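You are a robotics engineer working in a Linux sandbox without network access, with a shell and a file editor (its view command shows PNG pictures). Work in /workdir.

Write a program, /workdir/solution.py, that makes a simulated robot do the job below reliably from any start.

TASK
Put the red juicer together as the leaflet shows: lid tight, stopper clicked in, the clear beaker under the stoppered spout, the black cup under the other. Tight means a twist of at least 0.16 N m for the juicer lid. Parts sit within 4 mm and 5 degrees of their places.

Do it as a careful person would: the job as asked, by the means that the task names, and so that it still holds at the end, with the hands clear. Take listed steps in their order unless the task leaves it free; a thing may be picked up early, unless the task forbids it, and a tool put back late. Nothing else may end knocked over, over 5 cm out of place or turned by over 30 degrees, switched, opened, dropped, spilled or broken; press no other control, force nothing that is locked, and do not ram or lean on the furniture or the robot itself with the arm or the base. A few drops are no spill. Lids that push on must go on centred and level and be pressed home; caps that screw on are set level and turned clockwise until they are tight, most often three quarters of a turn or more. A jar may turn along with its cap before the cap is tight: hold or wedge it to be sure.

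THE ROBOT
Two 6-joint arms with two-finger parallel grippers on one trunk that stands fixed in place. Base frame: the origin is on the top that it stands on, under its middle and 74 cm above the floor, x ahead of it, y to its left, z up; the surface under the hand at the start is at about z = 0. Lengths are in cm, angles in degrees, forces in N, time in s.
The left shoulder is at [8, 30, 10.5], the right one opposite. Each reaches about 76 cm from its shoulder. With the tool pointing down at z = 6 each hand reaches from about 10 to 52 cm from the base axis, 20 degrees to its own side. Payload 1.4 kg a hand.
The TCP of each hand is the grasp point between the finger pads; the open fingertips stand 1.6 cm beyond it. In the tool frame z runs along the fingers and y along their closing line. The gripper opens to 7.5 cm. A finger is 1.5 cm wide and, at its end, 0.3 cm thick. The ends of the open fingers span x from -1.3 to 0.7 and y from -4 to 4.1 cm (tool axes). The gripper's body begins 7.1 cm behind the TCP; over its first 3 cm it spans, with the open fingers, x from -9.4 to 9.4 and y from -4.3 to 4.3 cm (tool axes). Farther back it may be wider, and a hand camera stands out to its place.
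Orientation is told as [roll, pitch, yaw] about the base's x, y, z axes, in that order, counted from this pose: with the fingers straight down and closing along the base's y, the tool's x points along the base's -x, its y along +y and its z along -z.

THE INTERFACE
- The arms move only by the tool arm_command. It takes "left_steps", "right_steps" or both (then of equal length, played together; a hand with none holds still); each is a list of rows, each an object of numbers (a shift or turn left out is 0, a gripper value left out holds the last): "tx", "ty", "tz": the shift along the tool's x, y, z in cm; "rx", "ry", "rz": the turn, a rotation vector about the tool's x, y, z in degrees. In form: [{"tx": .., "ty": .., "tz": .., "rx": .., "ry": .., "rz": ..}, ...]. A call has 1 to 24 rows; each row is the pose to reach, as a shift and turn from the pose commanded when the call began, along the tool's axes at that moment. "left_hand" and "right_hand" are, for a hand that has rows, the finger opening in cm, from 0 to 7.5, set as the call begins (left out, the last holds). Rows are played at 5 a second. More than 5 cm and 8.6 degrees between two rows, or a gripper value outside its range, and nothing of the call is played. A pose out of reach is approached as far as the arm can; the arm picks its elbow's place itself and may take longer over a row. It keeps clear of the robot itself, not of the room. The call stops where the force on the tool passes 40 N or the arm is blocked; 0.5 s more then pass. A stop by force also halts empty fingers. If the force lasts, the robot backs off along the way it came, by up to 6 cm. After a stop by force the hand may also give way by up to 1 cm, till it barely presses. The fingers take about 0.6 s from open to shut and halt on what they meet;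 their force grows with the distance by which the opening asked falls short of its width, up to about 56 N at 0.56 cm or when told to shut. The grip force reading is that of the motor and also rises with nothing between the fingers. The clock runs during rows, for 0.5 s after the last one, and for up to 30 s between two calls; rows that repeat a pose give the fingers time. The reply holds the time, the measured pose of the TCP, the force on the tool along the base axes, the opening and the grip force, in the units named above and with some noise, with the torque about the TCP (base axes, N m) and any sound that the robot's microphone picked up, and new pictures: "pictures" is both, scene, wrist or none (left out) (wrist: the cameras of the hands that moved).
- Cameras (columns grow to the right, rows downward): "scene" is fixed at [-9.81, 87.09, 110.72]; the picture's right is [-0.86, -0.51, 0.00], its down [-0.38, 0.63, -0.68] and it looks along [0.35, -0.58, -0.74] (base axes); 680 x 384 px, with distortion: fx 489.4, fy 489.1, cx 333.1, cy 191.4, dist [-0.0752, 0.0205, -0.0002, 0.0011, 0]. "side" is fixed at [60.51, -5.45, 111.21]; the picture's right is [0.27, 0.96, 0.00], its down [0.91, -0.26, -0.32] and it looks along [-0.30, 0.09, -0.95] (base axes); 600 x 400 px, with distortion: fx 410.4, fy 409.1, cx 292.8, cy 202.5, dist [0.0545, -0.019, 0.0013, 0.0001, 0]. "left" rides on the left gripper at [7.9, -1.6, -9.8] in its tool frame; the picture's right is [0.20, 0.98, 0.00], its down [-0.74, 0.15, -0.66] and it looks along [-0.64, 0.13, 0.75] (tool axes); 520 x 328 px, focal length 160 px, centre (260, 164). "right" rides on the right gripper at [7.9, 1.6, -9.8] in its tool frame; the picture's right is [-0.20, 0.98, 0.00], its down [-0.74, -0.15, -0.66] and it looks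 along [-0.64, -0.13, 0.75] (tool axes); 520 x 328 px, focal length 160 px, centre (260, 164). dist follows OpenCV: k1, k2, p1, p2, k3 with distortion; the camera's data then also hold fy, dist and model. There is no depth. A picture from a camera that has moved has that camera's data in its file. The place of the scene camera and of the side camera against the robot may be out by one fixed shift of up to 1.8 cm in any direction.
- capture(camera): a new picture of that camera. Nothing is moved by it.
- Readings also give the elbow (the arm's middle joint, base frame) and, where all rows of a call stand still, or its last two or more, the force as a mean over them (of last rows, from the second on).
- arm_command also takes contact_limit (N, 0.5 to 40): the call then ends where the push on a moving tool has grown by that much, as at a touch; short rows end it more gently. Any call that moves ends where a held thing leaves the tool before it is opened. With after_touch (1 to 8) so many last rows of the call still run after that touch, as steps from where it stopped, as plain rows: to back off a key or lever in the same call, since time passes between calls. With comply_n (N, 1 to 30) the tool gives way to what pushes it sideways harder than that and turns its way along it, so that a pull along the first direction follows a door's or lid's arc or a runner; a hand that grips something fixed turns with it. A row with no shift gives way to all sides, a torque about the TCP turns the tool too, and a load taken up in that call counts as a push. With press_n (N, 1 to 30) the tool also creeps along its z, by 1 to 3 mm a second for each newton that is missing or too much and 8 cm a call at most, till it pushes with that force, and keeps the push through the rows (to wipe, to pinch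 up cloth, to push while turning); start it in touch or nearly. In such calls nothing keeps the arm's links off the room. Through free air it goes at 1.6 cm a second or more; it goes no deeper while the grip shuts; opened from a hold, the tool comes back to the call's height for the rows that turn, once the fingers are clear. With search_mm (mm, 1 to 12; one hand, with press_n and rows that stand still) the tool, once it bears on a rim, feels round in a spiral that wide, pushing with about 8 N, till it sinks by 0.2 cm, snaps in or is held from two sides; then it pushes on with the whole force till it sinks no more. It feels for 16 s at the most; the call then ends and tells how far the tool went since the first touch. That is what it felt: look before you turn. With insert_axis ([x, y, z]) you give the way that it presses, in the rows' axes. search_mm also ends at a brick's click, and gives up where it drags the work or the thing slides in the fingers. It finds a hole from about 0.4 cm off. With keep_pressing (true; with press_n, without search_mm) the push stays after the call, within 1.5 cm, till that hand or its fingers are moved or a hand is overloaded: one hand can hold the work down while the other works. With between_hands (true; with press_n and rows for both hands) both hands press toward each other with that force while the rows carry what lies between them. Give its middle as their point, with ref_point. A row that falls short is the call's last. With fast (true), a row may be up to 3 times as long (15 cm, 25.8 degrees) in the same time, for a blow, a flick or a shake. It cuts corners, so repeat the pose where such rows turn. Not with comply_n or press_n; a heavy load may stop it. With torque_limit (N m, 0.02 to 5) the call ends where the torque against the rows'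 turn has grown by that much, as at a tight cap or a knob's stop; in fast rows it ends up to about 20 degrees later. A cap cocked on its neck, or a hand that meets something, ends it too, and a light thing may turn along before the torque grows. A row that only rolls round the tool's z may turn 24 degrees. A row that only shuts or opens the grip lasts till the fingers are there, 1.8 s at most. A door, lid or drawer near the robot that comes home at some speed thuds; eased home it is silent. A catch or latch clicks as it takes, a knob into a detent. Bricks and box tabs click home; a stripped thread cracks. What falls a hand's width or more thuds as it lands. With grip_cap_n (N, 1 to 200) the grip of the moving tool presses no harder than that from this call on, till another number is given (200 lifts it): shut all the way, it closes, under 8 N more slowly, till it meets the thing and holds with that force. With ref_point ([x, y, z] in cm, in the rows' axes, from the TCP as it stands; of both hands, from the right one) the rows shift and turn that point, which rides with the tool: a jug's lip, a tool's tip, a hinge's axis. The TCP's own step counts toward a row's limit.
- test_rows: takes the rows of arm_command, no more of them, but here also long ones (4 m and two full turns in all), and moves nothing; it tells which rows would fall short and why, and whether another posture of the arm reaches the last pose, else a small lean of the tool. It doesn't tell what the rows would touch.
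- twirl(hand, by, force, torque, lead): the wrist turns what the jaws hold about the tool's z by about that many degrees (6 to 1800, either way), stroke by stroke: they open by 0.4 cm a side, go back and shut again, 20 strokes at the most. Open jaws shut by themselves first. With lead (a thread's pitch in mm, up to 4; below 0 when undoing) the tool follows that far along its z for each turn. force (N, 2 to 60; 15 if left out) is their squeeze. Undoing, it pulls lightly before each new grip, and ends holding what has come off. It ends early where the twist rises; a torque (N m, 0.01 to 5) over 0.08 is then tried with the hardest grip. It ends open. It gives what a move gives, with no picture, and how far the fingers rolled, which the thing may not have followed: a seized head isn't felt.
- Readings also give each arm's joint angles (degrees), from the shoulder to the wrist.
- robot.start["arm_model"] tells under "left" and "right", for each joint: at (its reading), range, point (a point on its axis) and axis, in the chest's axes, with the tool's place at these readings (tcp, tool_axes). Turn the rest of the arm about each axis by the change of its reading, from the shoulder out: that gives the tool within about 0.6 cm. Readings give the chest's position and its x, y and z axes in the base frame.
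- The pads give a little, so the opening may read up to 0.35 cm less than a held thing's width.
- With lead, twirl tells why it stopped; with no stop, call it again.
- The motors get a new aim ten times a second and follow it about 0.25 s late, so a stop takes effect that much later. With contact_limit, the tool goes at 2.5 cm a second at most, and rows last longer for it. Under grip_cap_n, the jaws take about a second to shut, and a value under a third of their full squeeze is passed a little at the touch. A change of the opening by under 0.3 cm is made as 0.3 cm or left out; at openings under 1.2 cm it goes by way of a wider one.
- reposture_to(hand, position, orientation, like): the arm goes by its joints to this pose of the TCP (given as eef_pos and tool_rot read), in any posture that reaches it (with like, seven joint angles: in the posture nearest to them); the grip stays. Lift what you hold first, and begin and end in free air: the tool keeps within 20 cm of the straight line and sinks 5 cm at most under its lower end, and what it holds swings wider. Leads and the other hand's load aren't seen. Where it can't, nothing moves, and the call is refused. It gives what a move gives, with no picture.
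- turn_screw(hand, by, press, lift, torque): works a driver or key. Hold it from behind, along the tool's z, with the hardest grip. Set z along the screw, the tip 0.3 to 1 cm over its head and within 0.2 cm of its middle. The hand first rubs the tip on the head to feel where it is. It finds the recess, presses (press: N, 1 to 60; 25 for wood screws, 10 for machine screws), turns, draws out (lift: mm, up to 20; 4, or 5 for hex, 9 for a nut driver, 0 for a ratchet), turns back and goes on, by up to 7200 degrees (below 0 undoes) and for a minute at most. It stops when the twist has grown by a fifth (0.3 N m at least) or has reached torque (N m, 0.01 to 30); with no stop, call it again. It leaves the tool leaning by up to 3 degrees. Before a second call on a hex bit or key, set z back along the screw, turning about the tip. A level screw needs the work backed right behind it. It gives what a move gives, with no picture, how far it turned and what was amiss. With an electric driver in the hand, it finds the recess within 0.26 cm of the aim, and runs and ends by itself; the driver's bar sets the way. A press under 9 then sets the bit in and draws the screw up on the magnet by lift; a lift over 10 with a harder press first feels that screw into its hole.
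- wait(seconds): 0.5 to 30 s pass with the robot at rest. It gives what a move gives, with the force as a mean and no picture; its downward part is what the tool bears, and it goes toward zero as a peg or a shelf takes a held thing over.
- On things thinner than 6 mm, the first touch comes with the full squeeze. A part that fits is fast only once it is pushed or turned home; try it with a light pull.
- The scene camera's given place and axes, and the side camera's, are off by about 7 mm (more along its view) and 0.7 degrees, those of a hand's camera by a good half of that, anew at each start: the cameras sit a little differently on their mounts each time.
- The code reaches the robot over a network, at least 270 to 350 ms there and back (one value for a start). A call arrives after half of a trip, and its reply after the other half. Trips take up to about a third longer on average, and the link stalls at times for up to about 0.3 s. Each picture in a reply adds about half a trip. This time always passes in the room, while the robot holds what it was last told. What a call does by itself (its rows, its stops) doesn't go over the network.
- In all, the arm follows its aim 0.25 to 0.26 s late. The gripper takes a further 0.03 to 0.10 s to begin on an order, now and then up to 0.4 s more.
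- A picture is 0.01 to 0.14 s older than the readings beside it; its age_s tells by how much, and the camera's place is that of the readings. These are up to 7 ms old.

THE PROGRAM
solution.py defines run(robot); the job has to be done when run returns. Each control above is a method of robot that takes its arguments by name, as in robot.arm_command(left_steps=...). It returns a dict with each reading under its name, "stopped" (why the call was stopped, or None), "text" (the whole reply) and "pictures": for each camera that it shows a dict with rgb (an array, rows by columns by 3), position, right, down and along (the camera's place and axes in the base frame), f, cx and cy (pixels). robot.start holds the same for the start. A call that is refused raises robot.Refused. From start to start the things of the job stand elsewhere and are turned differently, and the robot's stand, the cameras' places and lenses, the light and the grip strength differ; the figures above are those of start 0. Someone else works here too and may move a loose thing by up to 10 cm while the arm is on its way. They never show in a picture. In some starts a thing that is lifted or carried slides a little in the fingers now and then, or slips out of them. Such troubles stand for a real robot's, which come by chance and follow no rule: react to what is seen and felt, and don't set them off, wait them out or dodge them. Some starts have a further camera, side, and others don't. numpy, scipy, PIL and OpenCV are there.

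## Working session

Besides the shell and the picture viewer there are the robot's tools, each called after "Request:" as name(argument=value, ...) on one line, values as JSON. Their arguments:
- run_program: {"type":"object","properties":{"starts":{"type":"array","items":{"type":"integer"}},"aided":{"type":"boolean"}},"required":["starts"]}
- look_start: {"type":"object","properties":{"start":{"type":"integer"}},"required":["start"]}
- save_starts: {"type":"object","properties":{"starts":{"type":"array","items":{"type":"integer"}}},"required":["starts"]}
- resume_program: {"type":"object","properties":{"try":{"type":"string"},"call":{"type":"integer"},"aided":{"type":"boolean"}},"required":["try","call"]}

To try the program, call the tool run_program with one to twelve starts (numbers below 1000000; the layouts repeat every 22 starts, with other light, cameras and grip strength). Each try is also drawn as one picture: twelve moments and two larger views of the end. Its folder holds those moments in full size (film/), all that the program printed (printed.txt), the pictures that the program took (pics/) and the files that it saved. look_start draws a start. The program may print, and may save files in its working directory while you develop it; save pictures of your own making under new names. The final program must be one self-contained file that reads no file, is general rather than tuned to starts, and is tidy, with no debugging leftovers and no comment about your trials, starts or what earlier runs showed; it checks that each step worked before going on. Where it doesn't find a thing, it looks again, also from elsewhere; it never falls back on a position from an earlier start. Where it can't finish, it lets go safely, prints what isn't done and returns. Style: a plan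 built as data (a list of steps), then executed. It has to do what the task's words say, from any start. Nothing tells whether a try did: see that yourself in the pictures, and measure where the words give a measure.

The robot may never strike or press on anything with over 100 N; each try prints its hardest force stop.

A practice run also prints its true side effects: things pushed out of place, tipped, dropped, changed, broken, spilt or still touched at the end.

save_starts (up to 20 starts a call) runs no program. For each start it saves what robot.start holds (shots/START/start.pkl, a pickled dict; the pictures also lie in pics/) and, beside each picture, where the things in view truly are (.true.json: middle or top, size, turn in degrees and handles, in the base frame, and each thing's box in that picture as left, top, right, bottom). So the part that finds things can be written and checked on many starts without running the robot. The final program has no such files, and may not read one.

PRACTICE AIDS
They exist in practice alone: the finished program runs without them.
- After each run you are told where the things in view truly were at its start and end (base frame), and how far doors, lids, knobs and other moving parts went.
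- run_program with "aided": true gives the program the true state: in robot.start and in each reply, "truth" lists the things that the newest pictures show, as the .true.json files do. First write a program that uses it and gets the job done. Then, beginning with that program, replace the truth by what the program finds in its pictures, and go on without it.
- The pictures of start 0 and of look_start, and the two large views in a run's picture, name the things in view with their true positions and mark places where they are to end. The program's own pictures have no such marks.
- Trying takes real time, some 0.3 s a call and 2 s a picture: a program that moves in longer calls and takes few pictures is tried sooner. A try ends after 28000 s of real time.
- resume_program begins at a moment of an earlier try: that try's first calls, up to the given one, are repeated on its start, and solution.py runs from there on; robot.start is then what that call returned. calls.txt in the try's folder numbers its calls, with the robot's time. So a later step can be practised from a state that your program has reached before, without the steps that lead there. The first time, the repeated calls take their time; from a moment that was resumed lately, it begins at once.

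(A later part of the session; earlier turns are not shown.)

```bash
cd /workdir; cat src/belief.py src/hands.py
```

```text
import copy
from scipy.linalg import block_diag
from planning import *
# --- cut ---

# ----------------------------------------------------------------------------------------
# What is known of every pose, as one Kalman filter.  The arms' readings are off by some
# degrees, so their errors are estimated along with the cameras' mounts and the parts' places.
# ----------------------------------------------------------------------------------------

STANDING = (1, 1, 0.01, 0.01, 0.01, 1)      # scales the doubt about a thing that stands on the table
TOPPLED = (1, 1, 0.15, 0.5, 0.5, 1.3)       # about one that lies on its side
PINCHED = (1, 0.6, 1, 0.7, 1, 0.7)          # and about one between the fingers, in the tool's axes


class Belief:
    """The joint covariance of small corrections to all its members."""

    def __init__(self):
        self.members, self.covariance = [], np.zeros((0, 0))

    def enrol(self, member, deviations):
        member.slots = np.arange(len(deviations)) + len(self.covariance)
        self.members.append(member)
        self.covariance = block_diag(self.covariance, np.diag(deviations ** 2))

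    def loosen(self, slots, deviations, kept=1.0, basis=np.eye(6)):
        """Keep only a share of what is known about some corrections, and add fresh doubt."""
        self.covariance[slots] *= kept
        self.covariance[:, slots] *= kept
        self.covariance[np.ix_(slots, slots)] += basis * np.square(deviations) @ basis.T

    def tried(self, guess, bar=np.inf):
        """Call a function that scores a guess.  Unless the score is over a bar, all that it has changed is undone."""
        members, covariance = list(self.members), self.covariance.copy()
        states = [dict(vars(member)) for member in members]
        score = guess()
        if score <= bar:
            self.members, self.covariance = members, covariance
            for member, state in zip(members, states):
                vars(member).update(state)
        return score

    def doubt(self, jacobian):
        return jacobian @ self.covariance @ jacobian.T

    def update(self, jacobian, prior, twist, posterior=None):
        """Take in that a twist with the prior covariance came out as given, with the posterior."""
        gain = self.covariance @ jacobian.T @ np.linalg.inv(prior)
        for member in self.members:
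            member.correct(gain[member.slots] @ twist)
        if posterior is not None:
            self.covariance -= gain @ (prior - posterior) @ gain.T
            self.covariance = (self.covariance + self.covariance.T) / 2


class Frame:
    """An uncertain pose that rides on a parent: a tool, another frame, or None for the room."""

    def __init__(self, belief, parent, local, deviations):
        self.belief, self.parent, self.local = belief, parent, local
        belief.enrol(self, deviations)

    @property
    def pose(self):
        return self.parent.pose @ self.local if self.parent else self.local

    def jacobian(self):
        """How the corrections move this frame, as twists about the room's origin."""
        result = self.parent.jacobian() if self.parent else np.zeros((6, len(self.belief.covariance)))
        result[:, self.slots] = adjoint(self.pose)
        return result

    def correct(self, change):
        self.local = twisted(self.local, change)

    def reset(self, parent, local, deviations):
        self.parent, self.local = parent, local
        self.belief.loosen(self.slots, deviations, kept=0)

    def loosen(self, deviations):
        """Allow for a small move: a held thing swings about the fingers, one on the table stays on it."""
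        if isinstance(self.parent, Tool):
            self.belief.loosen(self.slots, deviations * PINCHED, basis=adjoint(inverse(self.local)))
        elif self.parent:
            self.belief.loosen(self.slots, deviations)
        else:
            scales = TOPPLED if is_toppled(self.local) else STANDING
            self.belief.loosen(self.slots, deviations * scales, basis=adjoint(pose(axes=self.local[:3, :3].T)))

    def rides_on(self, frames):
        return self in frames or (isinstance(self.parent, Frame) and self.parent.rides_on(frames))

    def ride_on(self, parent):
        """Change the parent, keeping the pose and all that is known about it."""
        rows, covariance = relative_jacobian(self, parent), self.belief.covariance
        self.parent, self.local = parent, inverse(parent.pose) @ self.pose if parent else self.pose
        covariance[self.slots] = rows @ covariance
        covariance[:, self.slots] = covariance @ rows.T

    def frozen(self):
        """A frame that stays where this one is now, and shares its doubt."""
        twin = Frame(self.belief, self, np.eye(4), np.zeros(6))
        twin.ride_on(None)
        return twin

    def doubt(self, observer=None):
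        """The covariance of this frame's twist against an observer, or against the room."""
        return self.belief.doubt(relative_jacobian(self, observer))


class Tool:
    """Where a tool truly is, given where its motors say that it is."""
    OFFSETS, STAND, PLAY = slice(0, 6), slice(6, 12), slice(12, 18)
    SAG = np.radians([0, 0, 0, 0.6, 0.9, 0.64])       # for each N m of load
    PLAY_SPREAD = spreads(0.1, 0.25)                    # what the model misses; it fades with travel

    def __init__(self, belief, chain, reading):
        self.belief, self.chain, self.reading = belief, chain, reading
        self.errors = np.r_[np.zeros(6), 0, 0, -0.5, 0, np.radians(-0.9), 0, np.zeros(6)]
        belief.enrol(self, np.r_[np.radians([0.4, 0.5, 0.5, 3, 1.5, 2]), spreads((1.2, 0.8, 0.8), (0.3, 0.5, 0.01)),
                                 self.PLAY_SPREAD])

    @property
    def pose(self):
        return self.truly(self.reading)

    def posture(self, reading):
        """The true joint angles, and the pose of the arm's stand against its nominal place."""
        joints, foot = self.chain.solve(reading), pose(self.chain.foot)
        stand = twisted(foot, self.errors[self.STAND]) @ inverse(foot)
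        return joints + np.degrees(self.errors[self.OFFSETS] + self.SAG * self.chain.wrist_loads(joints)), stand

    def truly(self, reading):
        joints, stand = self.posture(reading)
        return twisted(stand @ self.chain.forward(joints)[0], self.errors[self.PLAY])

    def reading_for(self, target):
        """The reading at which the tool truly has the target pose."""
        reading = self.chain.forward(self.true_chain().solve(target) - np.degrees(self.errors[self.OFFSETS]))[0]
        for _ in range(3):
            reading = reading @ inverse(self.truly(reading)) @ target
        return reading

    def true_chain(self):
        """The arm's chain with its foot and joint limits where they truly are."""
        chain = copy.copy(self.chain)
        chain.foot = chain.foot + self.errors[self.STAND][:3]
        chain.limits = chain.limits + np.degrees(self.errors[self.OFFSETS])[:, None]
        return chain

    def jacobian(self):
        joints, stand = self.posture(self.reading)
        points, axes = self.chain.axes(joints)
        result = np.zeros((6, len(self.belief.covariance)))
        result[:, self.slots] = np.hstack([adjoint(stand) @ np.vstack([np.cross(points, axes).T, axes.T]),
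                                           adjoint(stand @ pose(self.chain.foot)), adjoint(self.pose)])
        return result

    def correct(self, change):
        self.errors = self.errors + change

    def moved_to(self, reading):
        kept = np.exp(-np.linalg.norm(twist_between(self.reading, reading) / spreads(25, 60)))
        self.errors[self.PLAY] *= kept
        self.belief.loosen(self.slots[self.PLAY], self.PLAY_SPREAD * np.sqrt(1 - kept ** 2), kept)
        self.reading = reading


def relative_jacobian(frame, observer):
    """How the corrections move a frame against an observer, as twists in its own axes."""
    return adjoint(inverse(frame.pose)) @ (frame.jacobian() - (observer.jacobian() if observer else 0))
from finding import *
# --- cut ---

# ----------------------------------------------------------------------------------------
# One arm with its gripper and camera.  All poses given to it are true poses of the tool.
# ----------------------------------------------------------------------------------------

WIDE_OPEN = 7.5
ROWS_PER_CALL = 24
BRISK, CARRYING, GENTLE = spreads(4.2, 7.2), spreads(3.2, 5.5), spreads(0.8, 3.0)     # longest rows
PARKED = np.array([-45, -42, 122, 38, 90, 0.0])


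def read_pose(reply, side):
    return pose(reply[f"{side}_eef_pos"], euler("xyz", *reply[f"{side}_tool_rot"]) @ TOOL_DOWN)


def mirrored(joints, side):
    """A posture of the left arm, for the arm on the given side."""
    return joints if side == "left" else (joints - (0, 0, 0, 0, 180, 0)) * (-1, 1, 1, 1, -1, -1)


def paced(poses, longest):
    """Indices into finely spaced poses that make rows which start and end slowly."""
    shifts = np.linalg.norm(np.diff(poses[:, :3, 3], axis=0), axis=1)
    turns = np.linalg.norm(turn_of(poses[1:, :3, :3] @ np.swapaxes(poses[:-1, :3, :3], 1, 2)), axis=1)
    effort = np.r_[0, np.cumsum(np.maximum(shifts / longest[0], turns / longest[3]))]
    count = int(effort[-1]) + 3
    speeds = np.minimum(np.minimum(np.arange(count), np.arange(count)[::-1]) / 3 + 1 / 3, 1)
    marks = np.cumsum(speeds) / speeds.sum() * effort[-1]
    return np.minimum(np.searchsorted(effort, marks), len(poses) - 1)


class Hand:
    def __init__(self, robot, side, belief):
        self.robot, self.side, self.belief = robot, side, belief
        self.aim = read_pose(robot.start, side)         # the pose last commanded, as the motors count
        self.tool = Tool(belief, Chain(side, robot.start), self.aim)
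        self.mount = inverse(self.aim) @ camera_pose(robot.start["pictures"][side])
        self.camera = Frame(belief, self.tool, self.mount, spreads(0.3, 0.35))
        self.opening, self.twist, self.sounds = robot.start[f"{side}_grip_width"], 0.0, ""
        self.load = None                                # the name of the part that it carries
        self.mishaps = []                               # poses at which a step has failed

    @property
    def pose(self):
        return self.tool.pose

    @property
    def joints(self):
        return self.tool.true_chain().solve(self.pose)

    def spheres(self, joints=None):
        """Rough spheres around the whole arm, as it stands or in a given posture."""
        chain = self.tool.true_chain()
        joints = self.joints if joints is None else joints
        fingers = beads((-1, 0, -2), (-4, 0, -6), 6.0)
        return np.vstack([carried(chain.forward(joints)[0], np.vstack([fingers, chain.palm])),
                          chain.link_spheres(joints), chain.column])

    def command(self, readings, origin, opening=None, **options):
        """Play rows that lead from an origin to the given poses.  Returns whether they were cut short."""
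        steps = inverse(origin) @ np.array(readings)
        shifts, turns = steps[:, :3, 3], turn_of(steps)
        rows = np.c_[shifts, np.degrees(turns)].tolist()
        options[f"{self.side}_steps"] = [dict(zip(("tx", "ty", "tz", "rx", "ry", "rz"), row)) for row in rows]
        if opening is not None:
            options[f"{self.side}_hand"] = float(np.clip(opening, 0, WIDE_OPEN))
        try:
            reply = self.robot.arm_command(**options)
        except self.robot.Refused as refusal:
            raise Failure(f"a move of the {self.side} hand was refused ({refusal})") from refusal
        self.tool.moved_to(read_pose(reply, self.side))
        self.opening, self.twist = reply[f"{self.side}_grip_width"], reply[f"{self.side}_moment"][2]
        self.sounds += str(reply.get("heard") or "")
        stopped = reply["stopped"] or ""
        short = bool(stopped) or any("out of reach" in key for key in reply)
        self.aim = self.tool.reading if short else self.aim @ pose(shifts[-1], rotation(turns[-1]))
        if "left the tool" in stopped:
            name, self.load = self.load or "grip", None
            raise Failure(f"the {self.side} hand lost the {name}")
        if stopped and not options.keys() & {"torque_limit", "search_mm"}:
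            raise Failure(stopped)
        return short

    def follow(self, poses, **options):
        """Move through true poses, counted from where the tool has got to."""
        readings, origin = [self.tool.reading_for(target) for target in poses], self.tool.reading
        for first in range(0, len(readings), ROWS_PER_CALL):
            batch = readings[first:first + ROWS_PER_CALL]
            if self.command(batch, origin, **options):
                return True
            origin = batch[-1]
        return False

    def glide(self, *targets, pace=GENTLE):
        """Move along straight lines through poses."""
        legs = [(start, twist_between(start, end)) for start, end in zip((self.pose, *targets), targets)]
        poses = np.array([nudged(start, share * twist) for start, twist in legs for share in np.linspace(0, 1, 100)])
        self.follow(poses[paced(poses, pace)])

    def haul(self, *targets, within):
        """Glide with a load that makes the arm give, and pull on until it has followed."""
        self.glide(*targets, pace=1.5 * GENTLE)
        for _ in range(3):
            if not self.is_at(targets[-1], within):
                self.glide(targets[-1], pace=1.5 * GENTLE)

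    def swing(self, postures, **options):
        """Move through free air along straight lines of the joints."""
        joints = np.vstack([np.linspace(a, b, int(6 * np.abs(a - b).max()) + 2)
                            for a, b in zip(postures, postures[1:])])
        poses = self.tool.true_chain().forward(joints)[0]
        self.follow(poses[paced(poses, CARRYING if self.load else BRISK)], **options)
        self.aim = self.tool.reading

    def settle(self, target, point=(0, 0, 0)):
        """Work off what friction leaves between the tool and a target; returns whether it got near.

        What counts most is the place of a point that rides with the tool.
        """
        for _ in range(4):
            miss = twist_between(self.pose @ pose(point), target @ pose(point))
            if (np.abs(miss) > spreads(0.1, 0.7)).any():
                self.follow([target])
        self.aim = self.tool.reading
        return self.is_at(target, spreads(0.55, 4))

    def is_at(self, target, within):
        return (np.abs(twist_between(self.pose, target)) < within).all()

    def lean(self, target, rows=2):
        """Go toward a near pose while in touch with something, without building up side force.

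        The command is set beyond the target by the present lag, within bounds.
        """
        lag = np.clip(twist_between(self.tool.reading, self.aim), -spreads(0.4, 1.2), spreads(0.4, 1.2))
        self.aim_at(nudged(self.tool.reading_for(target), lag), rows)

    def aim_at(self, reading, rows):
        twist = twist_between(self.aim, reading)
        rows = max(rows, int(np.abs(twist / CARRYING).max() * 1.8) + 1)
        return self.command([nudged(self.aim, share * twist) for share in np.linspace(0, 1, rows + 1)[1:]], self.aim)

    def relax(self):
        """Take back the push of a command that lies beyond where the tool has got to."""
        self.aim_at(self.tool.reading, 2)

    def feel_round(self, millimetres):
        """Press down lightly and spiral outward till the held part sinks."""
        self.command([self.aim] * 2, self.aim, press_n=4, search_mm=millimetres, insert_axis=(-self.pose[2, :3]).tolist())
        self.aim = self.tool.reading

    def set_fingers(self, opening, force=200):
        self.command([self.aim] * 2, self.aim, opening, grip_cap_n=force)

    def capture(self):
        """A picture from the hand's camera, with the hand's own shape hidden."""
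        data = self.robot.capture(camera=self.side)["pictures"][self.side]
        self.tool.moved_to(camera_pose(data) @ inverse(self.mount))
        picture = Picture(data, self.camera)
        self.hide_from(picture)
        return picture

    def hide_from(self, picture):
        for piece in FINGER:
            for side in (-1, 1):
                picture.hide_hull(apply(self.pose, (np.array(piece) + (0, self.opening / 2, 0)) * (1, side, 1)))
        for xs, ys, zs in (((-9.2, 0.7), (-6.2, 6.2), (-8, -6.3)), ((-8.5, 0), (-4.5, 4.5), (-13, -8))):
            picture.hide_hull(apply(self.pose, [(x, y, z) for x in xs for y in ys for z in zs]))

    def check_mount(self, picture):
        """Learn from the open fingers' edges how the camera sits on the hand."""
        points, tangents = along_lines(FINGER_EDGES[:, 0], FINGER_EDGES[:, 1], 0.1)
        points = points + (0, self.opening / 2, 0)
        outline = Outline(np.vstack([points, points * (1, -1, 1)]), np.vstack([tangents, tangents * (-1, 1, -1)]),
                          np.full((2 * len(points), 3), 0.7))
        outline.weights *= 0.3
        jacobian = relative_jacobian(self.tool, self.camera)
        prior = self.belief.doubt(jacobian) + MODEL_ERROR
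        twist, posterior, agreement = outline.fit(picture, self.pose, prior, outline.search(picture, self.pose, prior))
        if agreement > 0.7:
            self.belief.update(jacobian, prior, twist, posterior)
        picture.refresh()
```

```bash
cd /workdir; cat src/vision.py
```

```text
import cv2
from functools import cached_property
from belief import *
# --- cut ---

# ----------------------------------------------------------------------------------------
# Pictures, and fitting the parts' outlines to the edges in them.
# ----------------------------------------------------------------------------------------

EDGE_BIAS = 0.22                    # pixels by which an edge shows up on its dark side
DIRECTIONS = 16
MODEL_ERROR = np.diag(spreads(0.03, 0.15) ** 2)


def camera_pose(data):
    left, _, right = np.linalg.svd(np.transpose([data["right"], data["down"], data["along"]]))
    return pose(data["position"], left @ right)


class Picture:
    """An undistorted picture, scaled so that the table is white, and the frame it was taken from."""

    def __init__(self, data, camera):
        self.camera, self.eye = camera, camera.pose
        self.focal, self.centre = data["f"], np.array([data["cx"], data["cy"]]) - 0.5
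        image = data["rgb"].astype(np.float32)
        if "dist" in data:
            lens, ideal = (np.array([[self.focal, 0, self.centre[0]], [0, fy, self.centre[1]], [0, 0, 1]])
                           for fy in (data["fy"], self.focal))
            maps = cv2.initUndistortRectifyMap(lens, np.array(data["dist"]), None, ideal, image.shape[1::-1], cv2.CV_32F)
            image = cv2.remap(image, *maps, cv2.INTER_CUBIC, borderMode=cv2.BORDER_REPLICATE)
        grey = image[np.ptp(image, axis=2) < 0.3 * image.max(2)]
        white = np.median(grey[grey.sum(1) >= np.percentile(grey.sum(1), 60)], axis=0)
        self.image = cv2.GaussianBlur(image / white, (0, 0), 0.7)
        self.size = np.array(image.shape[1::-1])
        self.hidden = np.pad(np.zeros(self.size[::-1] - 6, np.uint8), 3, constant_values=1)

    def refresh(self):
        """Take over what has been learnt about the camera's pose."""
        self.eye = self.camera.pose

    def slack(self):
        """By how many cm a place on the table may be off in this picture."""
        distance = self.eye[2, 3] / max(-self.eye[2, 2], 0.6)
        moves = adjoint(pose(-distance * UP))[:2]
        return np.sqrt(np.trace(moves @ self.camera.doubt() @ moves.T))

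    def project(self, points, frames=np.eye(4)):
        """Pixels and depths of points in the room, or in one or more frames."""
        local = apply(inverse(self.eye) @ frames, points)
        return local[..., :2] / np.maximum(local[..., 2:], 0.5) * self.focal + self.centre, local[..., 2]

    def rays(self, pixels):
        return unit(np.c_[(pixels - self.centre) / self.focal, np.ones(len(pixels))]) @ self.eye[:3, :3].T

    def indices(self, pixels):
        """The rows and columns of the nearest pixels."""
        columns, rows = (np.clip(pixels[..., k] + 0.5, 0, self.size[k] - 1).astype(int) for k in (0, 1))
        return rows, columns

    def covers(self, pixels):
        return self.hidden[self.indices(pixels)] == 0

    def shows(self, points):
        pixels, depths = self.project(points)
        return (depths > 2) & self.covers(pixels)

    def hide_hull(self, corners, border=9):
        outline = cv2.convexHull(self.project(corners)[0].round().astype(np.int32))
        cv2.fillConvexPoly(self.hidden, outline, 1)
        cv2.polylines(self.hidden, [outline], True, 1, border)

    def hide_spheres(self, spheres):
        corners = unit(np.array([(x, y, z) for x in (-1, 0, 1) for y in (-1, 0, 1) for z in (-1, 0, 1)]))
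        for sphere in spheres[self.project(spheres[:, :3])[1] > spheres[:, 3] + 2]:
            self.hide_hull(sphere[:3] + sphere[3] * corners)

    def without(self, scene):
        """The same picture with the parts of a scene hidden."""
        self.refresh()
        rest = copy.copy(self)
        rest.hidden, rest.edge_distances = self.hidden.copy(), self.edge_distances
        for name, frame in scene.items():
            if self.project(PARTS[name].skin, frame)[1].min() > 2:
                for solid in PARTS[name].solids:
                    rest.hide_hull(apply(frame, solid.corners), 3)
        return rest

    def gradient(self):
        """How fast the blue rises to the right and downward; every paint is darker in it than the table."""
        return [cv2.Sobel(self.image[..., 2], cv2.CV_32F, *order) / 8 for order in ((1, 0), (0, 1))]

    @cached_property
    def edge_distances(self):
        """Quarter pixels to the nearest strong and faint edge, for each direction of brightening."""
        across, down = self.gradient()
        slope, angle = np.hypot(across, down), np.arctan2(down, across)
        kinds = slope > 0.035, (slope > 0.013) & (cv2.dilate(slope, np.ones((3, 3))) < 0.08)
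        ways = [np.cos(angle - np.float32(2 * np.pi * k / DIRECTIONS)) > 0.9 for k in range(DIRECTIONS)]
        return np.array([[cv2.convertScaleAbs(cv2.distanceTransform(np.uint8(~(kind & way)), cv2.DIST_L2, 3).clip(0, 63), alpha=4)
                          for way in ways] for kind in kinds])

    def off_edge(self, pixels, normals, faint):
        """How many pixels each expected edge lies from the nearest one of its kind and direction."""
        ways = np.round(np.arctan2(normals[..., 1], normals[..., 0]) * (DIRECTIONS / (2 * np.pi))).astype(int)
        return self.edge_distances[(np.int_(faint), ways, *self.indices(pixels))] * np.float32(0.25)

    def levels(self, pixels, normals, contrasts, steps):
        """The brightness at steps along the normals of expected edges, in units of their contrasts."""
        spots = np.float32(pixels[:, None] + steps[..., None] * normals[:, None]).transpose(2, 0, 1)
        colours = cv2.remap(self.image, *spots, cv2.INTER_CUBIC, borderMode=cv2.BORDER_REPLICATE)
        return np.einsum("nsc,nc->ns", colours, contrasts / (contrasts ** 2).sum(1, keepdims=True))

    def nearest_edges(self, pixels, normals, contrasts, reach):
        """How far along its normal each expected edge lies, and how clearly it shows (0 to 1)."""
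        steps = np.arange(-reach - 1, reach + 1.01, 0.5)
        levels = self.levels(pixels, normals, contrasts, steps)
        rise = (levels[:, 2:] - levels[:, :-2]) / 0.15
        before, at, after, steps = rise[:, :-2], rise[:, 1:-1], rise[:, 2:], steps[2:-2]
        merit = np.where((at > before) & (at >= after), np.clip(at, 0, 1) * np.exp(-1.4 * (steps / reach) ** 2), 0)
        best = np.arange(len(pixels)), merit.argmax(1)
        between = 0.25 * (before - after)[best] / np.minimum((before - 2 * at + after)[best], -1e-9)
        found = merit[best] > 0.05
        return np.where(found, steps[best[1]] + between + EDGE_BIAS, 0), found * np.clip(at[best], 0, 1) ** 2


def shade(scene, eye, rays):
    """The colours that the parts of a scene (poses by name) give along rays, before white."""
    reaches, paints = [np.full((len(rays), 1), 1e6)], [(1, 1, 1, 1)]
    for name, frame in scene.items():
        part, start, local = PARTS[name], apply(inverse(frame), eye), rays @ frame[:3, :3]
        near = np.linalg.norm(np.cross(local, part.middle - start), axis=1) < part.span + 0.1
        for solid in part.solids if near.any() else ():
            hits = np.sort(solid.hits(start, local[near]), axis=1)[:, :1 if solid.paint.opacity == 1 else 4]
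            reaches.append(np.full((len(rays), hits.shape[1]), np.inf))
            reaches[-1][near] = hits
            paints += [(*solid.paint.colour, solid.paint.opacity)] * hits.shape[1]
    layers = np.array(paints)[np.argsort(np.hstack(reaches), axis=1)[:, :12]]
    light = np.cumprod(np.c_[np.ones(len(rays)), 1 - layers[:, :-1, 3]], axis=1)
    return ((light * layers[..., 3])[..., None] * layers[..., :3]).sum(1)


class Outline:
    """Points on the edges that something should show, in its own frame.

    The tangents run so that the brighter side is on their right in the picture.
    """

    def __init__(self, points, tangents, contrasts):
        self.points, self.tangents, self.contrasts = points, tangents, contrasts
        self.weights = np.minimum(np.linalg.norm(contrasts, axis=1) / 0.4, 1)

    @classmethod
    def of_part(cls, picture, scene, name, pixels_apart=4, round_only=False):
        frame, eye = scene[name], picture.eye[:3, 3]
        start = apply(inverse(frame), eye)
        pixel = np.linalg.norm(start - PARTS[name].middle) / picture.focal
        solids = [solid for solid in PARTS[name].solids if solid.rough < 1.3 * pixel and (solid.round or not round_only)]
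        points, tangents = map(np.vstack, zip(*(solid.outline(start, min(pixels_apart * pixel, 0.6)) for solid in solids)))
        shown = picture.shows(apply(frame, points))
        points, tangents = points[shown], tangents[shown]
        pixels, normals = cls(points, tangents, tangents).seen(picture, frame)
        left, right = np.split(shade(scene, eye, picture.rays(np.vstack([pixels - 0.03 * normals,
                                                                         pixels + 0.03 * normals]))), 2)
        signs = np.where((right - left).sum(1, keepdims=True) < 0, -1, 1)
        clear = np.linalg.norm(right - left, axis=1) > 0.05
        return cls(points[clear], (signs * tangents)[clear], (signs * (right - left))[clear])

    def seen(self, picture, frame):
        """The points' pixels, and the normals there."""
        pixels = picture.project(apply(frame, self.points))[0]
        ahead = picture.project(apply(frame, self.points + 0.01 * self.tangents))[0]
        return pixels, unit(ahead - pixels)[:, ::-1] * (-1, 1)

    def motion(self, picture, frame):
        """How each pixel moves with a twist of the frame: an array of 2 x 6 matrices."""
        relative = inverse(picture.eye) @ frame
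        local = apply(relative, self.points)
        slopes = relative[:2, :3] - (local[:, :2] / local[:, 2:])[..., None] * relative[2, :3]
        slopes *= picture.focal / local[:, 2, None, None]
        return np.concatenate([slopes, np.cross(self.points[:, None], slopes)], axis=2)

    def wander(self, picture, frame, prior):
        """By how many pixels the outline may be off."""
        motion = self.motion(picture, frame)
        return np.sqrt(np.einsum("nij,jk,nik->n", motion, prior, motion).mean())

    def search(self, picture, frame, prior):
        """The twist, within the prior, that lays the strong edges best onto those in the picture."""
        pixels, normals = self.seen(picture, frame)
        faint = self.contrasts[:, 2].max() < 0.3
        chosen = np.flatnonzero(faint | (self.contrasts[:, 2] > 0.3))
        if len(chosen) < 12:
            return np.zeros(6)
        chosen, root = chosen[::len(chosen) // 250 + 1], np.linalg.cholesky(prior)
        motion = (self.motion(picture, frame)[chosen] @ root).reshape(-1, 6).T
        random = np.random.default_rng(0)
        trials = random.normal(size=(2500, 6)) * random.uniform(0.3, 1.5, (2500, 1))
        for softness in (6, 5, 4, 3, 3, 2, 2, 1.5):
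            spots = pixels[chosen] + (trials @ motion).reshape(len(trials), -1, 2)
            merit = np.exp(-picture.off_edge(spots, normals[chosen], faint) / softness).mean(1)
            best = trials[np.argsort(0.003 * (trials ** 2).sum(1) - merit)[:30]]
            a, b, c = best[random.integers(0, 30, (3, 600))]
            trials = np.vstack([best, a + (b - c) / 2 + random.normal(size=a.shape) * 0.015 * softness])
        return root @ best[0]

    def support(self, picture, frame, shifts):
        """For each of some small shifts of the frame, how much of the outline the picture then shows."""
        pixels, normals = self.seen(picture, frame)
        steps = np.einsum("ni,nij->nj", normals, self.motion(picture, frame))[:, :3] @ shifts.T - EDGE_BIAS
        dark, bright = (picture.levels(pixels, normals, self.contrasts, steps + half) for half in (-0.5, 0.5))
        return self.weights @ np.tanh(3 * (bright - dark))

    def fit(self, picture, frame, prior, twist, reaches=(4, 3, 2, 2)):
        """Refine a twist.  Returns it, its covariance, and the share of the edges that were found."""
        firmness = np.linalg.inv(prior)
        for reach in reaches:
            moved = twisted(frame, twist)
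            pixels, normals = self.seen(picture, moved)
            offsets, clarity = picture.nearest_edges(pixels, normals, self.contrasts, reach)
            slopes, step = np.einsum("ni,nij->nj", normals, self.motion(picture, moved)), np.zeros(6)
            for _ in range(5):
                misses = offsets - slopes @ step
                weights = 0.5 * self.weights * clarity / (1 + (4 * misses / reach) ** 2)
                information = slopes.T @ (slopes * weights[:, None]) + firmness
                step = np.linalg.solve(information, slopes.T @ (weights * offsets) - firmness @ twist)
            twist = twist + step
        agreement = np.average(np.sqrt(clarity) * (np.abs(misses) < 0.9), weights=self.weights)
        return twist, np.linalg.inv(information), agreement
```

```bash
cd /workdir; free -m; nproc; cat /sys/fs/cgroup/memory.max 2>/dev/null; awk 'length>120 {print FILENAME":"FNR": "length}' src/*.py
```

```text
               total        used        free      shared  buff/cache   available
Mem:            3984         277        3748          13         165        3707
Swap:              0           0           0
2
src/cell.py:12: 126
src/cell.py:140: 126
src/finding.py:89: 122
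src/handling.py:80: 124
src/handling.py:88: 131
src/handling.py:98: 124
src/handling.py:114: 122
src/handling.py:131: 121
src/handling.py:145: 123
src/handling.py:263: 121
src/handling.py:412: 130
src/handling.py:424: 124
src/hands.py:151: 122
src/job.py:23: 129
src/job.py:47: 121
src/planning.py:181: 124
src/vision.py:30: 121
src/vision.py:100: 130
src/vision.py:158: 121
src/vision.py:159: 123
```

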